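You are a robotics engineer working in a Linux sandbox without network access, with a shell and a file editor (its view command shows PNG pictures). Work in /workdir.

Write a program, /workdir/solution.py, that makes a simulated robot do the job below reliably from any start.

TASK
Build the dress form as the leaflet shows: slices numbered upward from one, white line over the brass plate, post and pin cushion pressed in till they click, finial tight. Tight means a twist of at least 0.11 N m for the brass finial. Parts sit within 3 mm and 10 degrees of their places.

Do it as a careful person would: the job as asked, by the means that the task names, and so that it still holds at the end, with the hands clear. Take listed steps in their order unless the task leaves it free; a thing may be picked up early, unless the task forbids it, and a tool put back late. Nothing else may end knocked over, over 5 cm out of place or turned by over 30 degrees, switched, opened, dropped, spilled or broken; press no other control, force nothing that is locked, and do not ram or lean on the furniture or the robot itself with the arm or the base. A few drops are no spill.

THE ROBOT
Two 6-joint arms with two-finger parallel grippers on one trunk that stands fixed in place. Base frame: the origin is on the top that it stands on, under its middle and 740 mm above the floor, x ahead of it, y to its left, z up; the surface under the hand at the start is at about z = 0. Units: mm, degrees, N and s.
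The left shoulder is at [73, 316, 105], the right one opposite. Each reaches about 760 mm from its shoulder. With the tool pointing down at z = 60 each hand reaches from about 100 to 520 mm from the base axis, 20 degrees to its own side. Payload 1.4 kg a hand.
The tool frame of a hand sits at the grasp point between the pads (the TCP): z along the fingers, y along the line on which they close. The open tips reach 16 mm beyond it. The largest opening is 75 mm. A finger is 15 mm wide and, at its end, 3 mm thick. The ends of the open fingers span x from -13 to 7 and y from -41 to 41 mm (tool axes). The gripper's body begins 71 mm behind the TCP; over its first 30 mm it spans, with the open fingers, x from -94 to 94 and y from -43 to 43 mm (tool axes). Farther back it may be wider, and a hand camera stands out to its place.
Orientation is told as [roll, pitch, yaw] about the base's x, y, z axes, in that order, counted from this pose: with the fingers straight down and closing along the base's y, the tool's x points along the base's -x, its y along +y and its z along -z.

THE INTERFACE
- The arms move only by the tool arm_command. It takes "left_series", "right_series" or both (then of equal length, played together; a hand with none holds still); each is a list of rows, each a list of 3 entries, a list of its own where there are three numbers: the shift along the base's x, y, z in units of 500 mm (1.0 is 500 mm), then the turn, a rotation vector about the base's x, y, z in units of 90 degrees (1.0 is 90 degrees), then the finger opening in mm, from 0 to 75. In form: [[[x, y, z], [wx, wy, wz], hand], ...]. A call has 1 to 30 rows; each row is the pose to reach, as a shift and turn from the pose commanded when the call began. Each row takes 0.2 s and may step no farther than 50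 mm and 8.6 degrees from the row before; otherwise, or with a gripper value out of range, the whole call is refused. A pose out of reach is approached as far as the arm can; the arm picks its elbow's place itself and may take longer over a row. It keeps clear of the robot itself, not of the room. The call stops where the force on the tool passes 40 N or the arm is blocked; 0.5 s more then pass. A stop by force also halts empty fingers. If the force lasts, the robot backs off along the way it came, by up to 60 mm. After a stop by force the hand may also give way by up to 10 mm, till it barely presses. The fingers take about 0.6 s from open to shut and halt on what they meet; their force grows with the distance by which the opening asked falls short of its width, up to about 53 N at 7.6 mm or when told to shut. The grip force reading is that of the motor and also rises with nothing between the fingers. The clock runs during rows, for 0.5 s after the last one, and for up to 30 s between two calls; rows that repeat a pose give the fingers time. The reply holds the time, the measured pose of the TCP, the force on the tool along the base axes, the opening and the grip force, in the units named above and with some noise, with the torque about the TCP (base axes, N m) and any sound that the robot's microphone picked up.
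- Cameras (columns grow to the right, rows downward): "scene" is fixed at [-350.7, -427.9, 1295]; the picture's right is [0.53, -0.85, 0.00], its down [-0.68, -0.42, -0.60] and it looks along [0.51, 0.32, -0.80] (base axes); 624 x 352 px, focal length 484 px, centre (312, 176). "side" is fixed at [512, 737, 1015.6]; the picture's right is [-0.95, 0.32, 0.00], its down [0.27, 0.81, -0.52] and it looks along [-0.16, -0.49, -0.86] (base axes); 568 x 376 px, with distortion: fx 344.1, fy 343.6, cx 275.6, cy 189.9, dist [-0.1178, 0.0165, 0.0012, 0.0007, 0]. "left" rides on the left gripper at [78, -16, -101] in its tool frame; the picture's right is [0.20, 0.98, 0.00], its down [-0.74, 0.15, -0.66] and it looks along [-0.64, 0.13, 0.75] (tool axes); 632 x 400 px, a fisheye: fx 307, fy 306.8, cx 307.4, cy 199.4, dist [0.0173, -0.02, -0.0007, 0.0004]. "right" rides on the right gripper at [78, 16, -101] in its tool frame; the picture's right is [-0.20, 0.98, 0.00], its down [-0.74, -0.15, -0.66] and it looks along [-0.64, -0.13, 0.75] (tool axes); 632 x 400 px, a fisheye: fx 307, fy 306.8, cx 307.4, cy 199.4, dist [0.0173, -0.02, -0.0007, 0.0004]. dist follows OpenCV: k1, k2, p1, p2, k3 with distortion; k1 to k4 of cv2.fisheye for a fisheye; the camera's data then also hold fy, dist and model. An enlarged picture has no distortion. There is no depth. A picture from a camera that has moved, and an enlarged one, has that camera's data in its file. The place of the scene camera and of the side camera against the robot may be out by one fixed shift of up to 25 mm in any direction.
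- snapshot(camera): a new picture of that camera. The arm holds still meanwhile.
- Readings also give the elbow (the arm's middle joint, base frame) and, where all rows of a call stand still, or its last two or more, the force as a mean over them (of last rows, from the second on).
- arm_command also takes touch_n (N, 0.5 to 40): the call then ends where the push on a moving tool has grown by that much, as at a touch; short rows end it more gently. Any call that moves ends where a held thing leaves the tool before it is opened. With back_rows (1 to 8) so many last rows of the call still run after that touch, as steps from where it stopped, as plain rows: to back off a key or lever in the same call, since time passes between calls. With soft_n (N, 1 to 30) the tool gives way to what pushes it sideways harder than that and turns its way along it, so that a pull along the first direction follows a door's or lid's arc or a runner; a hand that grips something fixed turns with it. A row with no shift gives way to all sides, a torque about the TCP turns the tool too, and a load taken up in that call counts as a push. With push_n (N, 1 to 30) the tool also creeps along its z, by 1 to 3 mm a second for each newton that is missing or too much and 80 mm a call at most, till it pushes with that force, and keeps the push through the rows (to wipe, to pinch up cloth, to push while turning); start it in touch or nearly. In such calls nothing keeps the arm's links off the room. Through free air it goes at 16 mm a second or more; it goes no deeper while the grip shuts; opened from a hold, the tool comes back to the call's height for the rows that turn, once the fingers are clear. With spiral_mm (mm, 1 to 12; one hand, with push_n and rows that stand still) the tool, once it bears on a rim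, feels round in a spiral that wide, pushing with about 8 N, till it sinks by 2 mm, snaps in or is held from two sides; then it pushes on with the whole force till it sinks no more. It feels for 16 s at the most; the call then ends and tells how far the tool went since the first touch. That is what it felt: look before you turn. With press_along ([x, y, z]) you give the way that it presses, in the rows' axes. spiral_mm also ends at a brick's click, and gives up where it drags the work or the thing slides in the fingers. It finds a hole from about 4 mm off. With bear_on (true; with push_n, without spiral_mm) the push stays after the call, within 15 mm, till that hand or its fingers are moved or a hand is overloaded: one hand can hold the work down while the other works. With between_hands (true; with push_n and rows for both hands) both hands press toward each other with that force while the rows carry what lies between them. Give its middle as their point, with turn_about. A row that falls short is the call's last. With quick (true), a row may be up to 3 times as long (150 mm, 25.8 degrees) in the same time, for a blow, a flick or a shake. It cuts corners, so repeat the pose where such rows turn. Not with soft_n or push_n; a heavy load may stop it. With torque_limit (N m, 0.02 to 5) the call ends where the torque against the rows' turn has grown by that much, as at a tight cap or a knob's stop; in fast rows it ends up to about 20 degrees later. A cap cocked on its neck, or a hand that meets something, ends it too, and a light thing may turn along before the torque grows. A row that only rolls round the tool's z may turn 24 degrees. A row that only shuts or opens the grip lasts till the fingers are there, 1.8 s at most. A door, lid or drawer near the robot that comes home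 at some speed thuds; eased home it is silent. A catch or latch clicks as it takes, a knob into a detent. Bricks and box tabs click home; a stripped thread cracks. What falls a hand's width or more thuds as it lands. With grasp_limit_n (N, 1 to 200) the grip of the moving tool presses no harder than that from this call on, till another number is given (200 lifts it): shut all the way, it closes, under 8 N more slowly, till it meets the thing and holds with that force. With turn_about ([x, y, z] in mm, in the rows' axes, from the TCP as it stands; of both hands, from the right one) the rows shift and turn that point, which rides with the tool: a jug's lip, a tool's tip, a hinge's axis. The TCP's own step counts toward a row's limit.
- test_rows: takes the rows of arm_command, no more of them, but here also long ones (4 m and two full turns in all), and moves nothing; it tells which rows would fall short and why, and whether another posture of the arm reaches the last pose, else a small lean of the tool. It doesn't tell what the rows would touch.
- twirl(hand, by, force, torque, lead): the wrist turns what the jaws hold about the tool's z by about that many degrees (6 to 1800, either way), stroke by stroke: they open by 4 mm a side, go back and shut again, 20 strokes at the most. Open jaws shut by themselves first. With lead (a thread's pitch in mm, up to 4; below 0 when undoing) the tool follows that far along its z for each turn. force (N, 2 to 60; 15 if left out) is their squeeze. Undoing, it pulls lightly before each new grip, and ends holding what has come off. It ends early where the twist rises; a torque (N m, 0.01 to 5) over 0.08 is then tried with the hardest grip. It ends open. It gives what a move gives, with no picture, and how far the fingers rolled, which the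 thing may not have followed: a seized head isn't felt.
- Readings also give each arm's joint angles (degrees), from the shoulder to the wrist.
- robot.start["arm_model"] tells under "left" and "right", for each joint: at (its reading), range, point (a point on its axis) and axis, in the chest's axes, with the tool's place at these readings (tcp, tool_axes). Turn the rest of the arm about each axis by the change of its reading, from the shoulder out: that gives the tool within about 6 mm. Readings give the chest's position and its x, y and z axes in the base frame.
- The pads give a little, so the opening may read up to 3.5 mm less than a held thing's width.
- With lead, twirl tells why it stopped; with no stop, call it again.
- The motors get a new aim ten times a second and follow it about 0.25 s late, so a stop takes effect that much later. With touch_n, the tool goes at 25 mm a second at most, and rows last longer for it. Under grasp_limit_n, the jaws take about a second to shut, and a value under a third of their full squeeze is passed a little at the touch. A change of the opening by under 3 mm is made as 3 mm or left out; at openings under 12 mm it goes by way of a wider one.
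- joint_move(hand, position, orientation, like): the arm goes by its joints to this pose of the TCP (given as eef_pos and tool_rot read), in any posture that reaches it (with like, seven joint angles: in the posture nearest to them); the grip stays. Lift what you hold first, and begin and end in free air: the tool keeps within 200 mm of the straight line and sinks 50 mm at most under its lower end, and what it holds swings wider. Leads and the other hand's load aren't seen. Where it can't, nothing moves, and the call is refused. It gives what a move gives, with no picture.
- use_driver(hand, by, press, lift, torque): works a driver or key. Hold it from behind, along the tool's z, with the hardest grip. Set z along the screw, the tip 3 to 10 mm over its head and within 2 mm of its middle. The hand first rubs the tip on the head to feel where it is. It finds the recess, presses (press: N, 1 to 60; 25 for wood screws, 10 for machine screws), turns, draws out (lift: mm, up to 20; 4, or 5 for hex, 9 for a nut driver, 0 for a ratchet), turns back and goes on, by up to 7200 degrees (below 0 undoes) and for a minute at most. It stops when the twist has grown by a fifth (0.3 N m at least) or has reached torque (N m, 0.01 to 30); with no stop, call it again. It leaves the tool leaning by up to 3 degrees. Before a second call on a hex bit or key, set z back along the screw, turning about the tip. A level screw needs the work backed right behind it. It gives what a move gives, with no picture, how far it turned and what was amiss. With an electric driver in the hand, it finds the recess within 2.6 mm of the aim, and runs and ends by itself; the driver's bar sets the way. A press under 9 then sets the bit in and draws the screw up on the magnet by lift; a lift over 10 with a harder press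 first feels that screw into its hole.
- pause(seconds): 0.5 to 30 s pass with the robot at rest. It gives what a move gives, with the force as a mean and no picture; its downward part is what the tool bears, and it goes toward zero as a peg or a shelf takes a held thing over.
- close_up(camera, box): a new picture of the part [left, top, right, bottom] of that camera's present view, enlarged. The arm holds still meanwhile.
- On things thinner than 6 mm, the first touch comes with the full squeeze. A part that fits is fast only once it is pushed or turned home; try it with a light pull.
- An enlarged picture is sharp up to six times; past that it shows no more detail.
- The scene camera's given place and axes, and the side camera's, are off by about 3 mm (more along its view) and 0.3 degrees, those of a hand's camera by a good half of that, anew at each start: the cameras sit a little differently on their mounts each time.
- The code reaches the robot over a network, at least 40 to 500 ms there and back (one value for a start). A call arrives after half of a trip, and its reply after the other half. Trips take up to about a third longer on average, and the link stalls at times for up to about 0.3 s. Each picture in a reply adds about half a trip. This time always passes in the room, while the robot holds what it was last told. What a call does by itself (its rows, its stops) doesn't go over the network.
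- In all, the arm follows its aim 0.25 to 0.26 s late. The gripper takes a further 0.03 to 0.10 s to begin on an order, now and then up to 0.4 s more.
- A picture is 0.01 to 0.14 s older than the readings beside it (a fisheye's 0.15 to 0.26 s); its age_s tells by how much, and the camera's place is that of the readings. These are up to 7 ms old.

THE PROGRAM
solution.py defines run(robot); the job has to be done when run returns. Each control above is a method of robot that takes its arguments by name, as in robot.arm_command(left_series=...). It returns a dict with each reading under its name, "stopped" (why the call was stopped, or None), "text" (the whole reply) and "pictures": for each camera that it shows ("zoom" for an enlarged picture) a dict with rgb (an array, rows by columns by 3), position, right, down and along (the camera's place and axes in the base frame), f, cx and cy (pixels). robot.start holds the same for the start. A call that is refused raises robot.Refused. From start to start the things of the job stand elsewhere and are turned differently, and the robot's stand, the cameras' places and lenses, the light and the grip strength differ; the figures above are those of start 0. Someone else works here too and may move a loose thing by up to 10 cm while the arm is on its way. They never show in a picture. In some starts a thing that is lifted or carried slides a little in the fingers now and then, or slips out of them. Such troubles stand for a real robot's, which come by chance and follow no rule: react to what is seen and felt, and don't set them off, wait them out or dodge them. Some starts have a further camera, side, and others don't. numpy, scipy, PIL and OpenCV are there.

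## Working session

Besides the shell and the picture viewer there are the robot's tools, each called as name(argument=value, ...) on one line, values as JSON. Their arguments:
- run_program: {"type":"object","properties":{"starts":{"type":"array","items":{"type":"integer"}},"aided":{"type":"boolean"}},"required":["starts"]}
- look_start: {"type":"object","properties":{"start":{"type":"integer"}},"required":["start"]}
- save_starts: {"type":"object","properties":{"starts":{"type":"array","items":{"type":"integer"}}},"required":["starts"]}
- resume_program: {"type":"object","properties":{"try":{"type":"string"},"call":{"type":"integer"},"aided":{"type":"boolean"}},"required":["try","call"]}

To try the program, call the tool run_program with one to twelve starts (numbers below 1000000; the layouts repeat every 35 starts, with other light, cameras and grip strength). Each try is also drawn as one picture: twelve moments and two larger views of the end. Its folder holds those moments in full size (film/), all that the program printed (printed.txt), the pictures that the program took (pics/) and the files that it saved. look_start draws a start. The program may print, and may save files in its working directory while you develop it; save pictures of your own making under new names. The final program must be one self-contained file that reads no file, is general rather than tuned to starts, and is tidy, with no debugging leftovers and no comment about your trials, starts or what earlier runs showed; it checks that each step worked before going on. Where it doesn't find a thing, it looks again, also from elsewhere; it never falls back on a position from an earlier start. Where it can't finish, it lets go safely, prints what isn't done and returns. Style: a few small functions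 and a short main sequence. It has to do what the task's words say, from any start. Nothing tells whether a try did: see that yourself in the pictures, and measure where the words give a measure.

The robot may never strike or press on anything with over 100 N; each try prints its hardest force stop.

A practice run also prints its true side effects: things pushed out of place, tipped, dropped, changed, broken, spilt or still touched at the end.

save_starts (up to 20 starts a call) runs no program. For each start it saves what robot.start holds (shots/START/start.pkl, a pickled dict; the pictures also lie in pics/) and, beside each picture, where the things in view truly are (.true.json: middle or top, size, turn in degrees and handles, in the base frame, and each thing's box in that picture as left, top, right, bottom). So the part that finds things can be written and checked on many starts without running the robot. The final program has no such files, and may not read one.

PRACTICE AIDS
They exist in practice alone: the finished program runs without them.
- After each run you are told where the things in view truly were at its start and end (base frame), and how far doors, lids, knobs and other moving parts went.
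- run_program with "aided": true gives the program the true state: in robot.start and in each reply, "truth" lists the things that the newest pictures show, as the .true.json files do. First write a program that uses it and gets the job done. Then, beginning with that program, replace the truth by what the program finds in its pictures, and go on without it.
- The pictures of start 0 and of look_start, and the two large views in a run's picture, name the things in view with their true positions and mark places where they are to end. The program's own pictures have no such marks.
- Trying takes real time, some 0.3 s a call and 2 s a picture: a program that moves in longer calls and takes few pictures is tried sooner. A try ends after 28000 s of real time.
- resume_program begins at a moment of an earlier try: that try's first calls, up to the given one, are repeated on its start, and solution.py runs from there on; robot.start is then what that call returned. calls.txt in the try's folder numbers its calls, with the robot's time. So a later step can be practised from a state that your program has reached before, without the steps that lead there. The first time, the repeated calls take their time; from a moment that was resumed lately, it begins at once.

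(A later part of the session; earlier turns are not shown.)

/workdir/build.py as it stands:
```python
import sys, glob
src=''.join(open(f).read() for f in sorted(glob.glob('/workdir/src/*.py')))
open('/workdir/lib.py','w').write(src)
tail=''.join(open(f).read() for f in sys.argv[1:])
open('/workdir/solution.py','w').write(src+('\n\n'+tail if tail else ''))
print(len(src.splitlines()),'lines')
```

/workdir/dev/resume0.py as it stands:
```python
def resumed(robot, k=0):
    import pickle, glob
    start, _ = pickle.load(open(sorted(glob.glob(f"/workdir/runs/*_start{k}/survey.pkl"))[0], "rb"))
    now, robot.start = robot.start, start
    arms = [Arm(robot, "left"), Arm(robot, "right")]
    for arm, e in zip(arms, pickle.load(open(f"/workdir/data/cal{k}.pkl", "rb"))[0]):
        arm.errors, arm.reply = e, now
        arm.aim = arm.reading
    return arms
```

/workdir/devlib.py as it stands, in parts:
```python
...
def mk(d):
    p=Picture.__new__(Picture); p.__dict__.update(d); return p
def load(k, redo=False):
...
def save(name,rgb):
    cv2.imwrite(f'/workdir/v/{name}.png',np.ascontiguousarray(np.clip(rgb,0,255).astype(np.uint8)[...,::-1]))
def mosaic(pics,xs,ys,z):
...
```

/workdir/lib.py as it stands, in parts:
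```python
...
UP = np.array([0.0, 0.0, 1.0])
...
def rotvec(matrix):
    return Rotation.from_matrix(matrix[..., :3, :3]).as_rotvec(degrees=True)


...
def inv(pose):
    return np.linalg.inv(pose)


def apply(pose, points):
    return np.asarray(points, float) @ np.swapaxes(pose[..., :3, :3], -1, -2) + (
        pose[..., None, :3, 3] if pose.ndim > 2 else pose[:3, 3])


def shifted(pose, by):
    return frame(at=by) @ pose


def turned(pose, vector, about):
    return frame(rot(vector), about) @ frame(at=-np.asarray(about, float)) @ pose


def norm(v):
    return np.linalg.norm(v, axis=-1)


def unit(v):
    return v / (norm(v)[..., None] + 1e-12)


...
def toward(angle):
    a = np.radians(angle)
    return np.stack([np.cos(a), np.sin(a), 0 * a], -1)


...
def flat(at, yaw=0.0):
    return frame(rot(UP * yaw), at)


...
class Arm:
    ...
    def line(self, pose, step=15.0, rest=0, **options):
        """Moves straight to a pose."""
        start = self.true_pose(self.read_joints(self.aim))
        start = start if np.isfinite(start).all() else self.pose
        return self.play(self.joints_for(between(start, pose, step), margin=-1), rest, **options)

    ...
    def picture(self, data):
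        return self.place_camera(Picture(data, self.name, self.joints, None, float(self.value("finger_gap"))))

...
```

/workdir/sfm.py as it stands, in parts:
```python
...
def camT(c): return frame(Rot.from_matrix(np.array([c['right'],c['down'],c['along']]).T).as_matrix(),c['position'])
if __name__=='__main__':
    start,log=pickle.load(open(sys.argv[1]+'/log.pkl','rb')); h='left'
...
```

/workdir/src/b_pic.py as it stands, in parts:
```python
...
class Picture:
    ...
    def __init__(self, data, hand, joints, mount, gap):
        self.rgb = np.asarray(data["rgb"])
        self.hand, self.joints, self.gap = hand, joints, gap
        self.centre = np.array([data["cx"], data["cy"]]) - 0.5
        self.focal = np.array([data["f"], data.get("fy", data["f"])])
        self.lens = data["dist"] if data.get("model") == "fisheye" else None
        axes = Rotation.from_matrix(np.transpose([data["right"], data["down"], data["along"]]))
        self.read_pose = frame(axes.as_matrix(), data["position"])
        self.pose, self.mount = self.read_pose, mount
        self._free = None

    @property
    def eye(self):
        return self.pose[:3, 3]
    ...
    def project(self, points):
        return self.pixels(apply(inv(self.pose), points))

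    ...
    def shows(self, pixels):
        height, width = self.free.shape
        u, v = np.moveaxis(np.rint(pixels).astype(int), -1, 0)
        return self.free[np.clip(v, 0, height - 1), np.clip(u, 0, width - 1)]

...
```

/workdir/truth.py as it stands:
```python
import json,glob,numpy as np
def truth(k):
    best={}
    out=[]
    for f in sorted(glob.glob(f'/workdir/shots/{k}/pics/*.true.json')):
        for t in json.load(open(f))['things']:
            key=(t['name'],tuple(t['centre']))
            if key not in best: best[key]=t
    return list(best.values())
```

```bash
cd /workdir
cat > t7.py <<'EOF'
from devlib import *
log=pickle.load(open('runs/009_start0/close.pkl','rb'))
P=dict(s5=(445,570,13),s8=(382,480,21),s4=(378,384,21),s2=(340,260,21),s10=(150,184,13),s12=(460,108,13),s7=(138,60,13),s3=(368,-30,21),s9=(365,-126,21),s1=(245,-78,21),s11=(258,-217,21),s6=(505,-152,21))
ims=[]
for n in ('s4','s9','s10','s12'):
  x,y,z=P[n]
  for d in log[n][:4]:
    im=mosaic([mk(d)],x+np.arange(55,-55,-.3),y+np.arange(55,-55,-.3),z).astype(np.uint8)
    for g in range(0,367,33): cv2.line(im,(g,0),(g,366),(255,255,0),1) if g in(99,264) else 0; cv2.line(im,(0,g),(366,g),(255,255,0),1) if g in(99,264) else 0
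    ims.append(im)
  while len(ims)%4: ims.append(0*ims[0])
save('a',np.vstack([np.hstack(ims[i:i+4]) for i in range(0,len(ims),4)]))
EOF
python3 t7.py
```

```text
(no output)
```

View /workdir/v/a.png

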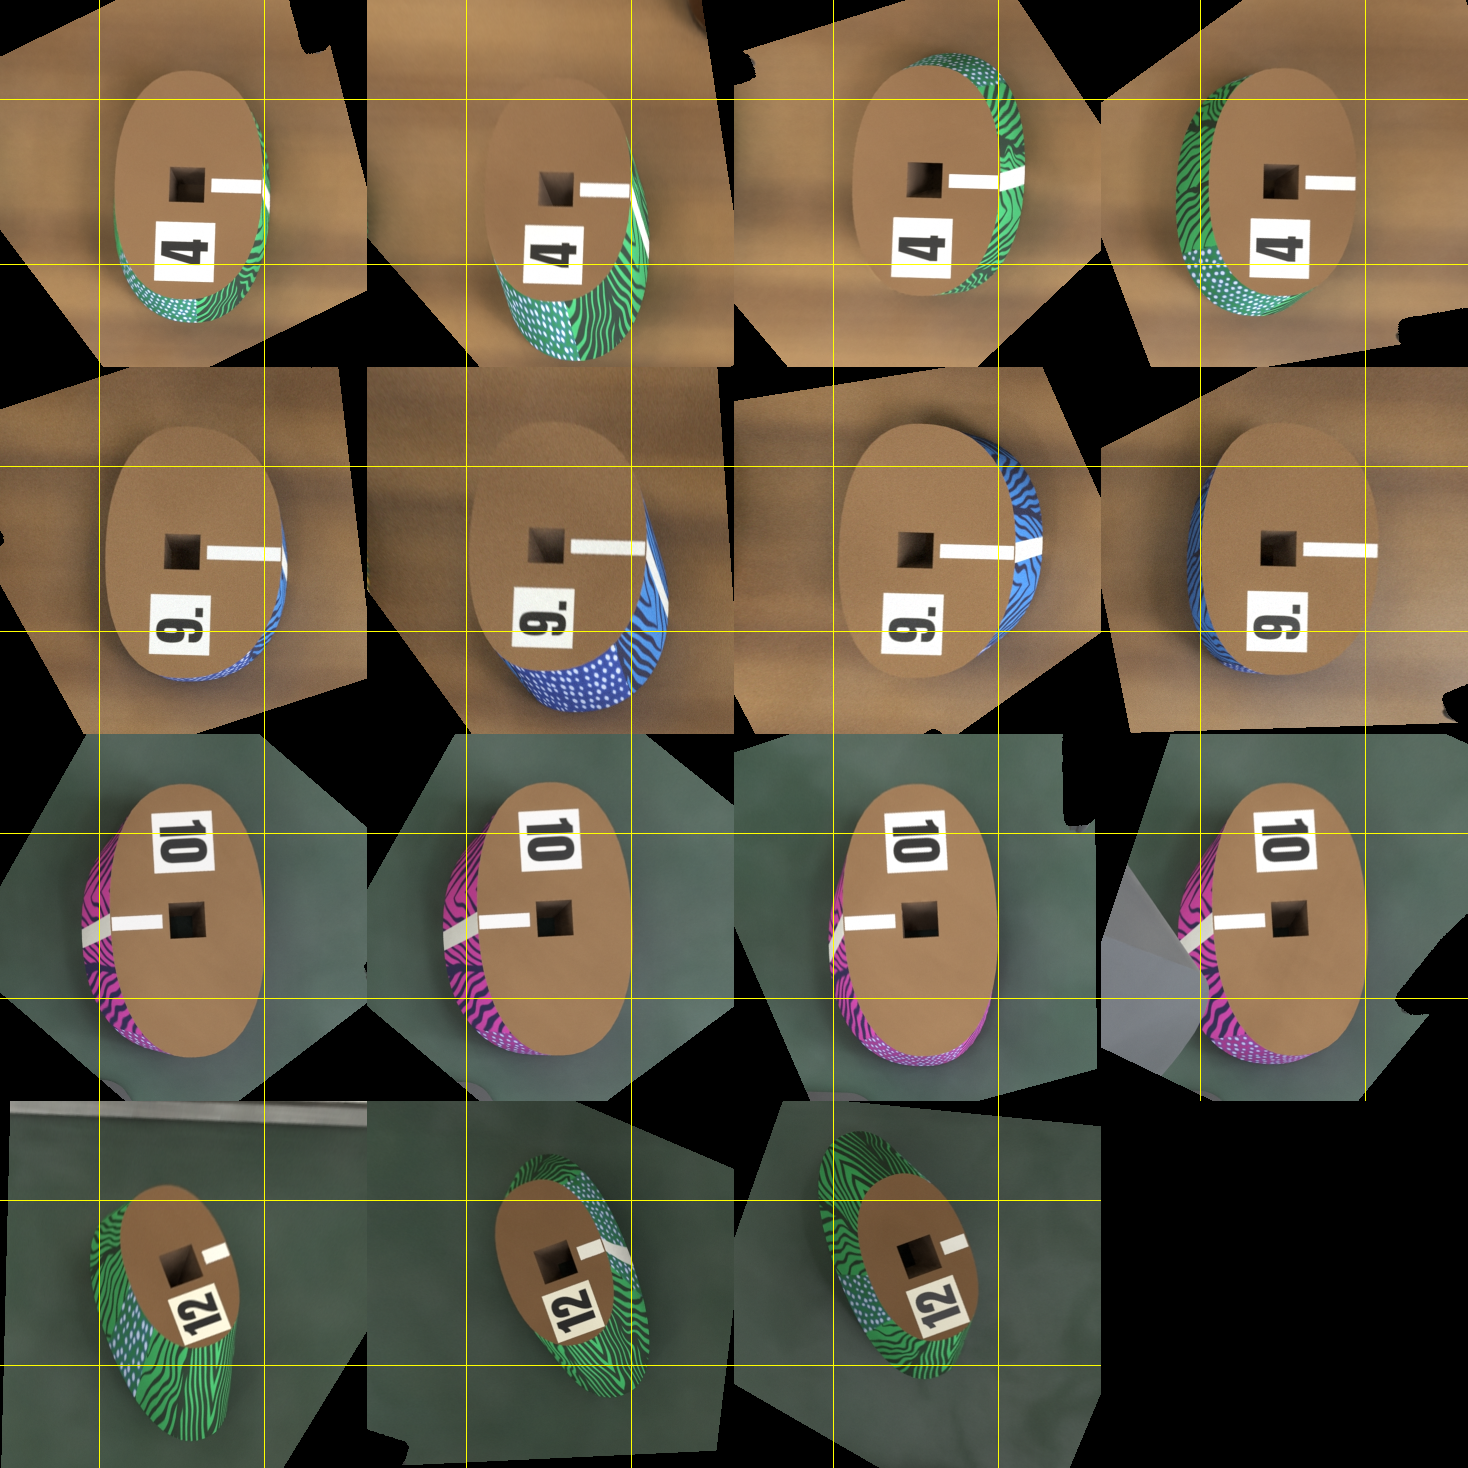

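```bash
cd /workdir && cat > src/e_fit.py <<'EOF'


# ---------------------------------------------------------------- fitting known shapes to pictures
# A shape is a table of samples: point, tangent (zero on a smooth wall), the normals of the two faces
# that meet there, and 1 or -1 where the left side is known to be brighter or darker.

def edge(corners, normal=UP, other=None, bright=0, step=2.0):
    """Samples along straight lines."""
    corners, rows = np.array(corners, float), []
    for a, b in zip(corners, corners[1:]):
        count = max(2, int(norm(b - a) / step))
        rows += [[*(a + (b - a) * (i + 0.5) / count), *unit(b - a), *normal, *(normal if other is None else other), bright]
                 for i in range(count)]
    return np.array(rows)


def patch(xs, ys, z, bright, step=1.5):
    """The rim of a rectangle that is brighter or darker than the face it lies on."""
    return edge([(xs[i], ys[j], z) for i, j in ((0, 0), (1, 0), (1, 1), (0, 1), (0, 0))], bright=bright, step=step)


def oval(z, front, back=None, side=None, power=2.0):
    """A level, counter-clockwise outline around the z axis."""
    x, y, _ = toward(np.arange(0.0, 360, 5)).T
    sizes = np.where(x > 0, front, back or front), side or front
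    radius = (np.abs(x) ** power + np.abs(y) ** power) ** (-1 / power)
    return np.stack([x * radius * sizes[0], y * radius * sizes[1], 0 * x + z], 1)


def along(outline):
    return unit(np.roll(outline, -1, -2) - np.roll(outline, 1, -2))


def rim(outline, normal, other, bright=0):
    every = max(1, round(1.5 / norm(outline[1] - outline[0])))
    columns = np.broadcast_arrays(outline, along(outline), normal, other)
    return np.hstack([*columns, np.full((len(outline), 1), bright)])[::every]


def loft(outlines):
    """Samples of the solid between outlines, given from the bottom up."""
    rings = np.array(outlines)
    walls = unit(np.cross(along(rings[:-1] + rings[1:]), rings[1:] - rings[:-1]))
    faces = [-UP, *walls, UP]
    rows = [rim(ring, below, above) for ring, below, above in zip(rings, faces, faces[1:])
            if np.mean(np.sum(below * above, -1)) < 0.8]
    for low, high, wall in zip(rings, rings[1:], walls):
        count = int(norm(high - low).mean() / 1.5) + 1
        rows += [np.hstack([low + (high - low) * (i + 0.5) / count, 0 * wall, wall, wall, 0 * wall[:, :1]])
                 for i in range(count)]
    return np.concatenate(rows)


def in_sight(shape, eye, discs):
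    """The samples that show as an edge from the eye, with their tangents; discs (z, radius) may hide them."""
    points, tangents, normal, other = np.split(shape[:, :12], 4, 1)
    view = unit(eye - points)
    facing = np.maximum(np.sum(normal * view, 1), np.sum(other * view, 1))
    smooth = ~tangents.any(1)
    seen = np.where(smooth, np.abs(facing) < 0.045, facing > 0.04)
    for z, radius in discs:
        way = (z - points[:, 2]) / (view[:, 2] + 1e-9)
        seen &= (way < 0.1) | (norm((points + way[:, None] * view)[:, :2]) > radius)
    across = unit(np.where(smooth[:, None], normal, np.cross(view, tangents)))
    return points[seen], across[seen], np.cross(across, view)[seen], shape[seen, 12]


def edge_offsets(model, pose, picture, reach):
    """Where the picture has each edge of the model: points, directions across, offsets (mm), and clarity."""
    points, across, ahead, bright = in_sight(model.shape, apply(inv(pose), picture.eye), model.discs)
    points, across, ahead = apply(pose, points), across @ pose[:3, :3].T, ahead @ pose[:3, :3].T
    pixels = picture.project(np.array([points, points + across, points + ahead]))
    keep = picture.shows(pixels[0])
    if keep.sum() < 8:
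        return np.zeros((0, 3)), np.zeros((0, 3)), np.zeros(0), np.zeros(0)
    at, by_across, by_ahead = pixels[0, keep], pixels[1, keep] - pixels[0, keep], pixels[2, keep] - pixels[0, keep]
    scale = np.median(norm(by_across))
    step = max(reach / 10, 0.35 / scale)
    offsets = np.arange(-12, 13) * step
    line = at[:, None] + offsets[:, None] * by_across[:, None]
    image = picture.smoothed(step * scale)
    colours = np.mean([picture.colours(line + side * by_ahead[:, None], image) for side in (-0.6, 0, 0.6)], 0)
    change = colours[:, 2:] - colours[:, :-2]
    strength = np.where(bright[keep, None], bright[keep, None] * change.sum(2) / 1.7, norm(change)).clip(0)
    strength *= picture.shows(line[:, 1:-1]) * max(1, 1 / (step * scale))
    rows = np.arange(len(at))
    best = 1 + (np.sqrt(strength) * np.exp(-(offsets[1:-1] / (12 * step)) ** 2))[:, 1:-1].argmax(1)
    before, peak, after = (strength[rows, best + i] for i in (-1, 0, 1))
    between_steps = np.clip((after - before) / np.maximum(2 * (2 * peak - before - after), 1e-6), -1, 1)
    clarity = peak ** 2 / (peak ** 2 + 0.08 ** 2) * (peak >= np.maximum(before, after))
    return points[keep], across[keep], offsets[best + 1] + between_steps * step, clarity


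def fit(model, pose, pictures, spread=(20, 20, 20, 30, 30, 30), reach=5.0):
    """Moves a model from a rough pose onto its edges. Returns the pose and the share of edges that are met.

    spread tells how far the rough pose may be out, as shifts and turns in the base's axes.
    """
    rough, firmness = pose, np.array(spread, float) ** -2.0
    grain = min(norm(pose[:3, 3] - picture.eye) / picture.focal[0] for picture in pictures)
    for span in np.geomspace(reach, min(reach, 1.0), 5).repeat(2):
        points, across, offsets, clarity = map(np.concatenate, zip(*(
            edge_offsets(model, pose, picture, span) for picture in pictures)))
        if len(points) < 12:
            return rough, 0.0
        slopes = np.hstack([across, np.radians(np.cross(points - pose[:3, 3], across))])
        gone = np.concatenate([pose[:3, 3] - rough[:3, 3], rotvec(pose @ inv(rough))])
        step, width = np.zeros(6), max(span / 4, grain / 2)
        for scale in (2 * width, width, width, width):
            weight = clarity / (1 + ((offsets - slopes @ step) / scale) ** 2) ** 2 / (9 * width ** 2)
            step = np.linalg.solve(slopes.T * weight @ slopes + np.diag(firmness),
                                   slopes.T @ (weight * offsets) - firmness * gone)
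        pose = shifted(turned(pose, step[3:], pose[:3, 3]), step[:3])
    return pose, float(np.mean(clarity * np.exp(-((offsets - slopes @ step) / max(0.6, 1.2 * grain)) ** 2)))
EOF
python3 - <<'EOF'
s=open('/workdir/src/b_pic.py').read()
s=s.replace("        self._free = None\n\n    @property\n    def eye","        self._free, self._smoothed = None, {}\n\n    @property\n    def eye")
s+='''
    def smoothed(self, pixels):
        """The picture on a logarithmic scale, blurred for sampling it in steps of so many pixels."""
        level = int(np.clip(round(np.log2(pixels)), 0, 4))
        if level not in self._smoothed:
            self._smoothed[level] = np.log(cv2.GaussianBlur(self.rgb.astype(np.float32), None, 0.6 * 2 ** level) + 25)
        return self._smoothed[level]
'''
open('/workdir/src/b_pic.py','w').write(s)
s=open('/workdir/devlib.py').read()
s=s.replace("p.__dict__.update(d); return p","p.__dict__.update(d); p._smoothed={}; return p")
s+='''
class M:
    def __init__(s,shape,discs=()): s.shape,s.discs=shape,discs
def draw(model,pose,pic,size=None,crop=None):
    im=pic.rgb.copy(); k=1
    pts=in_sight(model.shape,apply(inv(pose),pic.eye),model.discs)[0]
    px=pic.project(apply(pose,pts))
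    if crop:
        c=pic.project(apply(pose,model.shape[:,:3].mean(0))); h=max(12,crop*pic.focal[0]/norm(pose[:3,3]-pic.eye)); k=size/(2*h)
        A=np.array([[k,0,size/2-k*c[0]],[0,k,size/2-k*c[1]]]); im=cv2.warpAffine(im,A,(size,size),flags=cv2.INTER_CUBIC); px=px@A[:,:2].T+A[:,2]
    elif size:
        k=size/im.shape[1]; im=cv2.resize(im,None,fx=k,fy=k,interpolation=cv2.INTER_AREA); px=(px+.5)*k-.5
    for u,v in px: cv2.circle(im,(int(u*16),int(v*16)),16,(0,255,255),-1,cv2.LINE_AA,4)
    return im
def sheet(name,ims,C):
    ims=list(ims)
    while len(ims)%C: ims.append(0*ims[0])
    save(name,np.vstack([np.hstack(ims[i:i+C]) for i in range(0,len(ims),C)]))
def text(im,s,row=0):
    cv2.putText(im,s,(3,13+14*row),0,.45,(255,255,0),1,cv2.LINE_AA); return im
np.set_printoptions(suppress=True,linewidth=220,precision=2)
'''
open('/workdir/devlib.py','w').write(s)
EOF
python3 build.py; cat > meas.py <<'EOF'
from devlib import *
log={k:[mk(d) for d in v] for k,v in pickle.load(open('runs/009_start0/close.pkl','rb')).items()}
def measure(build,params,pose,pics,free,reaches=(4,3,2,2,1.5,1,1,.7,.7),each=True):
    """shape params + common pose + per-picture pose jitter; uses numeric derivative of sample points"""
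    params=np.array(params,float); n=len(params); poses=[pose]*len(pics); base=pose
    jit=np.zeros((len(pics),6))
    for reach in reaches:
        model=build(params); N=n+6+6*len(pics); A=np.zeros((N,N)); b=np.zeros(N); rows=[]
        D=[]
        for k in range(n):
            q=params.copy(); q[k]+=1e-4; s2=build(q).shape
            D.append((s2[:,:3]-model.shape[:,:3])/1e-4 if len(s2)==len(model.shape) else 0*model.shape[:,:3])
        for i,p in enumerate(pics):
            T=shifted(turned(base,jit[i,3:],base[:3,3]),jit[i,:3])
            pts,ac,off,cl=edge_offsets(model,T,p,reach)
            if not len(pts): continue
            idx=cKDTree(apply(T,model.shape[:,:3])).query(pts)[1]
            J=np.zeros((len(pts),N))
            for k in range(n): J[:,k]=np.sum(D[k][idx]@T[:3,:3].T*ac,1)
            J[:,n:n+6]=J[:,n+6+6*i:n+12+6*i]=np.hstack([ac,np.radians(np.cross(pts-T[:3,3],ac))])
            rows.append((J,off,cl))
        J,off,cl=map(np.concatenate,zip(*rows)); step=np.zeros(N)
        firm=np.r_[np.array(free,float)**-2.,[1e-2]*3,[1e-2]*3,np.tile([1/.6**2]*3+[1/.2**2]*3,len(pics))]
        for sc in (reach/2,reach/4,reach/4,reach/4):
            w=cl/(1+((off-J@step)/sc)**2)**2/(reach/4)**2/4
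            step=np.linalg.solve(J.T*w@J+np.diag(firm),J.T@(w*off)-firm*np.r_[np.zeros(n+6),jit.ravel()])
        params+=step[:n]; base=shifted(turned(base,step[n+3:n+6],base[:3,3]),step[n:n+3]); jit+=step[n+6:].reshape(-1,6)
    return params,base,[shifted(turned(base,j[3:],base[:3,3]),j[:3]) for j in jit]
if __name__=='__main__':
    P={5:(445,570,0,-64),8:(382,480,8,179),4:(378,384,8,-1),2:(340,260,8,-10),10:(150,184,0,-176),12:(460,108,0,21),7:(138,60,0,13),3:(368,-30,8,-1),9:(365,-126,8,-1),1:(245,-78,8,53),11:(258,-217,8,179),6:(505,-152,8,160)}
    S=[(84,54),(84,54),(84,54),(79,51),(70,45),(61,41),(66,46),(72,54),(76,55),(82,53),(84,46),(84,37),(52,34)]
    def pattern(p):
        h,l,c,e,w,s=p
        return M(np.concatenate([patch((-h,h),(-h,h),13,-1,1.49),patch((-l,l),(-c-l,-c+l),13,1,1.49),edge([(e,w,13),(s,w,13),(s,-w,13),(e,-w,13)],bright=1,step=1.49)]))
    ims=[];out={}
    for k in range(1,13):
        x,y,z,yaw=P[k]; pics=log[f's{k}']
        best=None
        for c in (16,18,20,22,24):
          for l in (7.5,9):
            for dx,dy in ((0,0),(4,0),(-4,0),(0,4),(0,-4)):
              T,s=fit(pattern([5.3,l,c,14,2,7.3]),flat((x+dx,y+dy,z),yaw-90),pics,(9,9,1,2,2,5))
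              if best is None or s>best[0]: best=s,T,c,l
        s,T,c,l=best
        p,T,Ts=measure(pattern,[5.3,l,c,14,2,7.3],T,pics,[1,1,1,1e-3,1,1],(1.5,1,1,.7,.7))
        print(k,round(s,2),p,T[:3,3],rotvec(T)); out[k]=p,T,Ts
        ims.append(draw(pattern(p),Ts[0],pics[0],300))
    sheet('a',ims,6); pickle.dump(out,open('data/pat.pkl','wb'))
EOF
time python3 meas.py
```

```text
780 lines
1 0.46 [ 5.31  9.2  24.3  14.    2.17  7.42] [244.11 -74.44   8.25] [ -0.38   1.26 -37.13]
2 0.7 [ 5.27  9.08 23.98 14.    2.13  7.36] [340.46 260.79   6.73] [  -0.85    0.39 -100.85]
3 0.53 [ 5.28  9.1  22.77 14.    2.16  7.35] [367.87 -29.36   8.51] [ -0.69   0.8  -91.57]
4 0.69 [ 5.26  9.07 20.46 14.    2.14  7.36] [378.78 383.46   6.04] [ -0.76   0.54 -91.69]
5 0.46 [ 5.22  9.02 17.83 14.    2.12  7.29] [450.8  578.39  -1.55] [  -0.88    0.46 -154.46]
6 0.6 [ 5.26  9.09 18.2  14.    2.16  7.33] [ 505.4  -150.85    6.58] [ 0.27  0.55 69.13]
7 0.52 [ 5.34  9.22 19.78 14.    2.18  7.45] [139.61  58.1   -0.28] [ -0.84   0.42 -78.23]
8 0.5 [ 5.26  9.07 20.95 14.    2.14  7.29] [381.01 478.26   6.04] [ 0.49  0.68 88.36]
9 0.62 [ 5.26  9.05 21.93 14.    2.13  7.35] [ 364.88 -125.59    8.71] [ -0.76   0.64 -91.62]
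10 0.71 [ 5.26  9.08 23.46 14.    2.13  7.38] [148.97 183.14   0.9 ] [ 0.43  0.55 93.05]
11 0.62 [ 5.27  9.09 23.93 14.    2.15  7.35] [ 257.67 -217.43    9.97] [ 0.34  0.68 88.34]
12 0.63 [ 5.26  7.57 15.94 14.    2.17  7.33] [467.64 107.39  -1.34] [ -0.74   0.51 -69.97]
real	0m23.268s
user	0m20.037s
sys	0m0.582s
```

View /workdir/v/a.png

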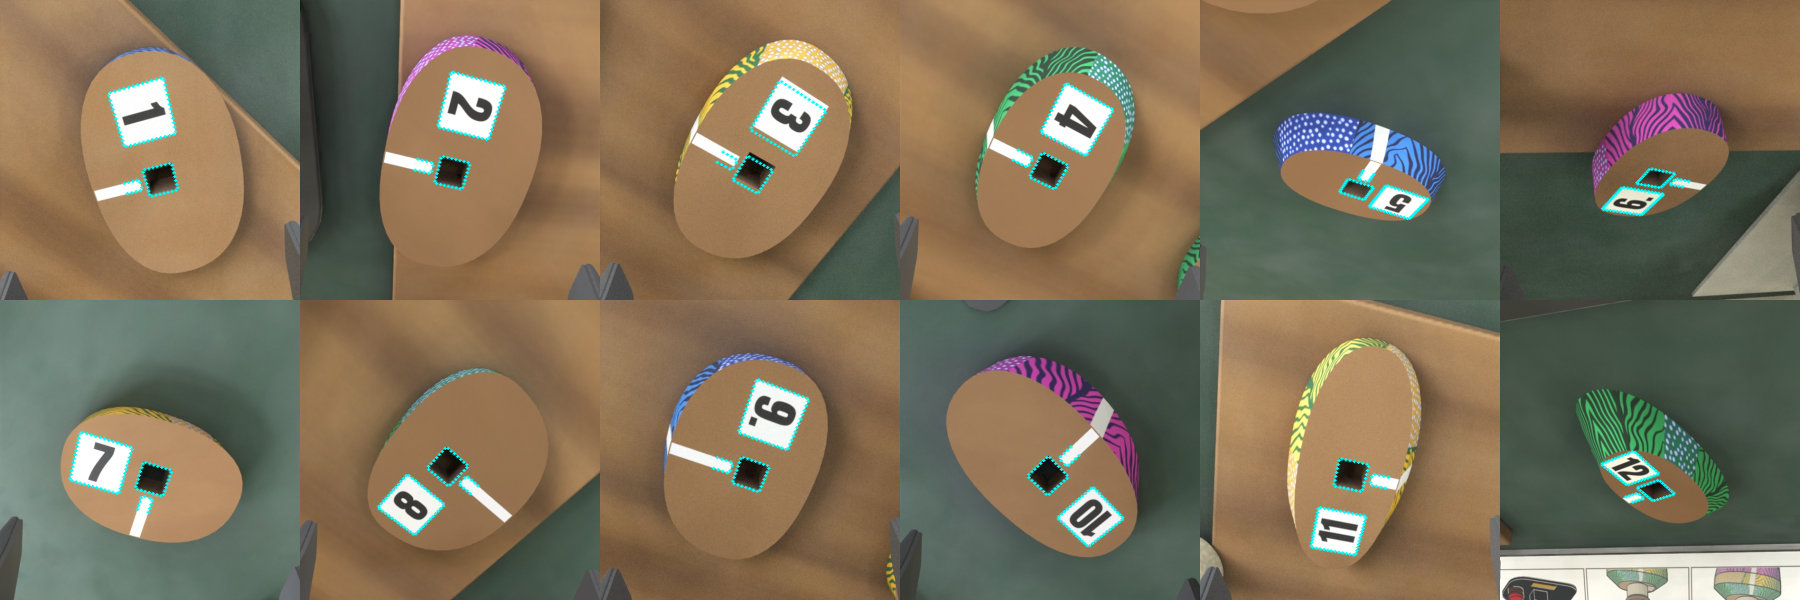

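```bash
cd /workdir && cat > meas2.py <<'EOF'
from meas import *
out=pickle.load(open('data/pat.pkl','rb'))
def pattern(h,l,c,e,w=2.13,s=7.35):
    return np.concatenate([patch((-h,h),(-h,h),13,-1,1.49),patch((-l,l),(-c-l,-c+l),13,1,1.49),edge([(e,w,13),(s,w,13),(s,-w,13),(e,-w,13)],bright=1,step=1.49)])
A=[41,42,42,39.4,34.7,29.5,30.3,33,35.7,37.7,40.8,41.8,25.6]
F=[23,24,24,24,22.5,20,21,25,31,30,22.5,17,15]
B=[27,29,29,27,22,19,20,21,22.5,23,23,20,16]
ims=[]
for k in range(1,13):
    p,T,Ts=out[k]; pics=log[f's{k}']
    pat=pattern(5.27,9.07 if k<12 else 7.57,(A[k]+6.3)/2,14)
    # each picture on its own
    Ts=[fit(M(pat),T,[q],(2,2,1,1,1,1),4)[0] for q in pics]
    print(k,'jit',[np.round(t[:3,3]-T[:3,3],1).tolist() for t in Ts])
    pp=[]
    for q,t in zip(pics,Ts):
        q2=mk(q.__dict__); q2.pose=T@inv(t)@q.pose; pp.append(q2)
    def top(x): return M(np.concatenate([pat,rim(oval(13,*x[:3],power=x[3]),UP,UP)]))
    x,T2,_=measure(top,[F[k],B[k],A[k],2.3],T,pp,[3,3,1,.1],(5,4,3,2,1.5,1,.7))
    def bot(y):
        s=loft([oval(0,*y[:3],power=2.3),oval(13,*x[:3],power=x[3])]); return M(np.concatenate([pat,s[s[:,3:6].any(1)]]))
    y,T3,Ts=measure(bot,[F[k-1],B[k-1],A[k-1]],T2,pp,[2,2,2],(3,3,2,1.5,1,.7))
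    F[k],B[k]=x[:2]
    print('   bottom',y,'top',x)
    ims+=[text(draw(bot(y),Ts[i],pp[i],300,52),str(k)) for i in (1,2)]
sheet('a',ims,6)
EOF
python3 meas2.py
```

```text
1 jit [[-0.5, 0.2, 0.4], [-0.0, -0.5, -0.1], [-0.1, -0.5, 0.4], [1.8, -1.0, 0.7]]
   bottom [22.74 27.2  40.22] top [25.16 29.21 42.24  2.29]
2 jit [[-0.3, -0.3, -0.2], [0.3, 0.6, 0.0], [-0.1, -0.1, -0.3], [0.5, -0.4, -0.2]]
   bottom [25.14 29.1  42.04] top [25.05 29.11 42.1   2.29]
3 jit [[-1.6, 0.6, -0.2], [0.5, -0.1, 0.2], [-0.2, -0.6, -0.1], [0.1, 0.2, -0.1]]
   bottom [25.06 29.   42.01] top [24.49 26.52 39.53  2.3 ]
4 jit [[-0.3, -0.0, -0.1], [0.4, 0.1, 0.1], [-0.3, -0.2, -0.0], [0.5, 0.3, -0.2]]
   bottom [24.47 26.36 39.33] top [22.95 22.   34.95  2.31]
5 jit [[-0.4, 0.5, -0.1], [0.2, -0.1, -0.2], [0.4, -0.4, -0.0]]
   bottom [23.06 21.93 34.99] top [21.02 19.05 30.02  2.29]
6 jit [[-0.4, 0.3, -0.1], [-0.6, -1.6, -0.3], [-0.1, -0.4, 0.0]]
   bottom [21.04 19.08 29.93] top [22.01 19.   30.52  2.29]
7 jit [[-0.4, 0.4, 0.2], [0.1, 0.4, 0.2], [-2.2, -0.7, 0.8]]
   bottom [21.94 19.26 30.69] top [25.08 21.19 33.22  2.29]
8 jit [[-0.3, -0.2, -0.1], [-0.1, 0.9, 0.1], [0.3, -0.5, -0.2], [0.4, 1.2, -0.2]]
   bottom [24.43 20.97 32.85] top [31.96 22.03 35.96  2.29]
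9 jit [[-0.5, -0.0, -0.2], [0.2, 0.4, 0.1], [0.2, -0.1, -0.1], [0.5, 1.6, -0.4]]
   bottom [31.97 21.93 35.96] top [29.93 23.01 37.93  2.3 ]
10 jit [[-0.1, 0.0, -0.1], [0.3, 0.1, -0.0], [-0.3, 0.1, -0.1], [-0.1, -0.3, 0.0]]
   bottom [30.07 23.   38.05] top [23.07 23.03 41.05  2.29]
11 jit [[-0.5, -0.0, -0.1], [-0.0, 0.5, 0.0], [-0.2, -0.2, -0.0], [0.5, -0.3, -0.0]]
   bottom [23.05 23.01 40.97] top [17.54 18.96 41.99  2.29]
12 jit [[-0.0, 0.6, -0.1], [-0.5, -0.0, -0.1], [0.4, -0.7, 0.1]]
   bottom [17.42 18.94 41.8 ] top [15.46 16.51 25.96  2.3 ]
```

View /workdir/v/a.png

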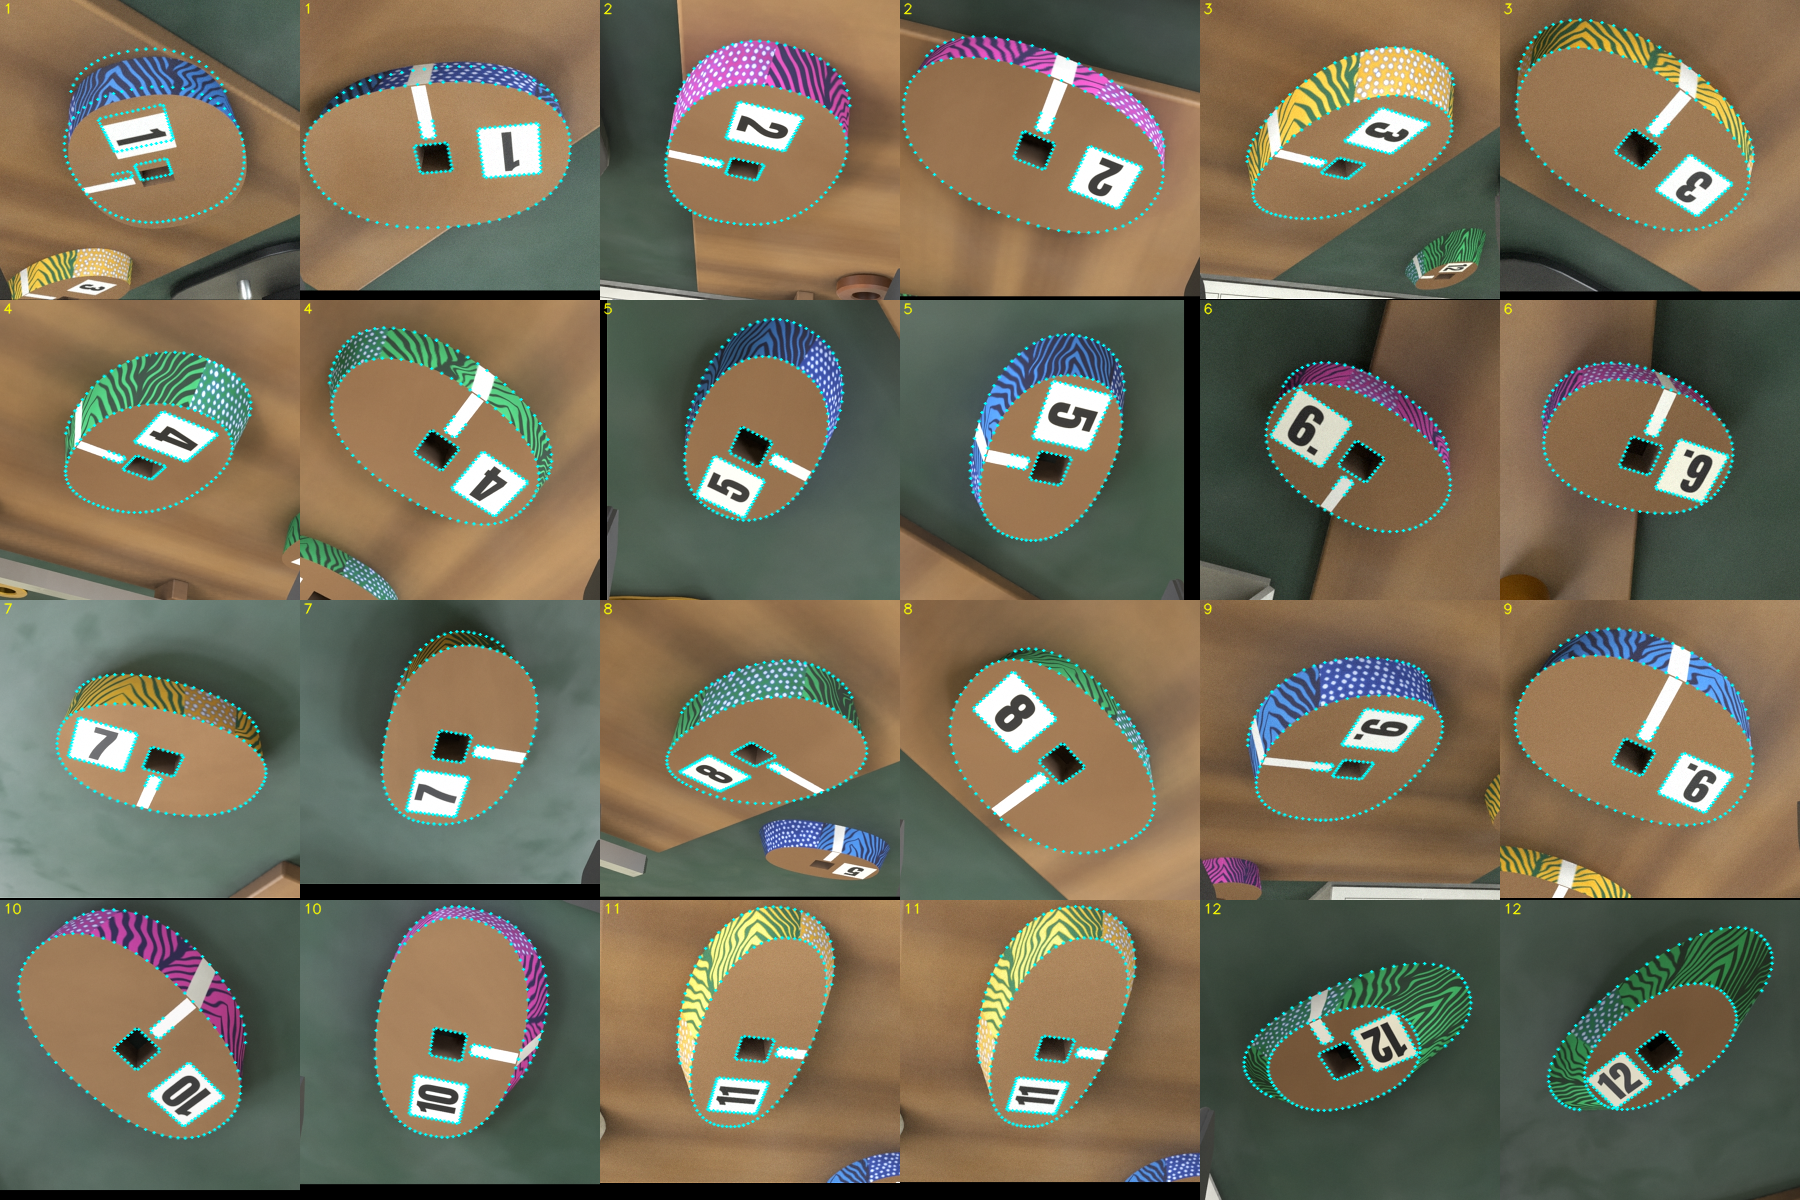

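```bash
cd /workdir && ls && wc -l src/*.py && cat build.py
```

```text
__pycache__
ba.py
build.py
data
dev
devlib.py
fitm.py
kin.py
lib.py
meas.py
meas2.py
mont.py
pics
runs
sfm.py
shots
solution.py
src
start0
t1.py
t2.py
t3.py
t4.py
t5.py
t6.py
t7.py
t_cov.py
t_survey.py
truth.py
v
  172 src/a_geom.py
   84 src/b_pic.py
  262 src/c_arm.py
  148 src/d_cal.py
  114 src/e_fit.py
  780 total
import sys, glob
src=''.join(open(f).read() for f in sorted(glob.glob('/workdir/src/*.py')))
open('/workdir/lib.py','w').write(src)
tail=''.join(open(f).read() for f in sys.argv[1:])
open('/workdir/solution.py','w').write(src+('\n\n'+tail if tail else ''))
print(len(src.splitlines()),'lines')
```

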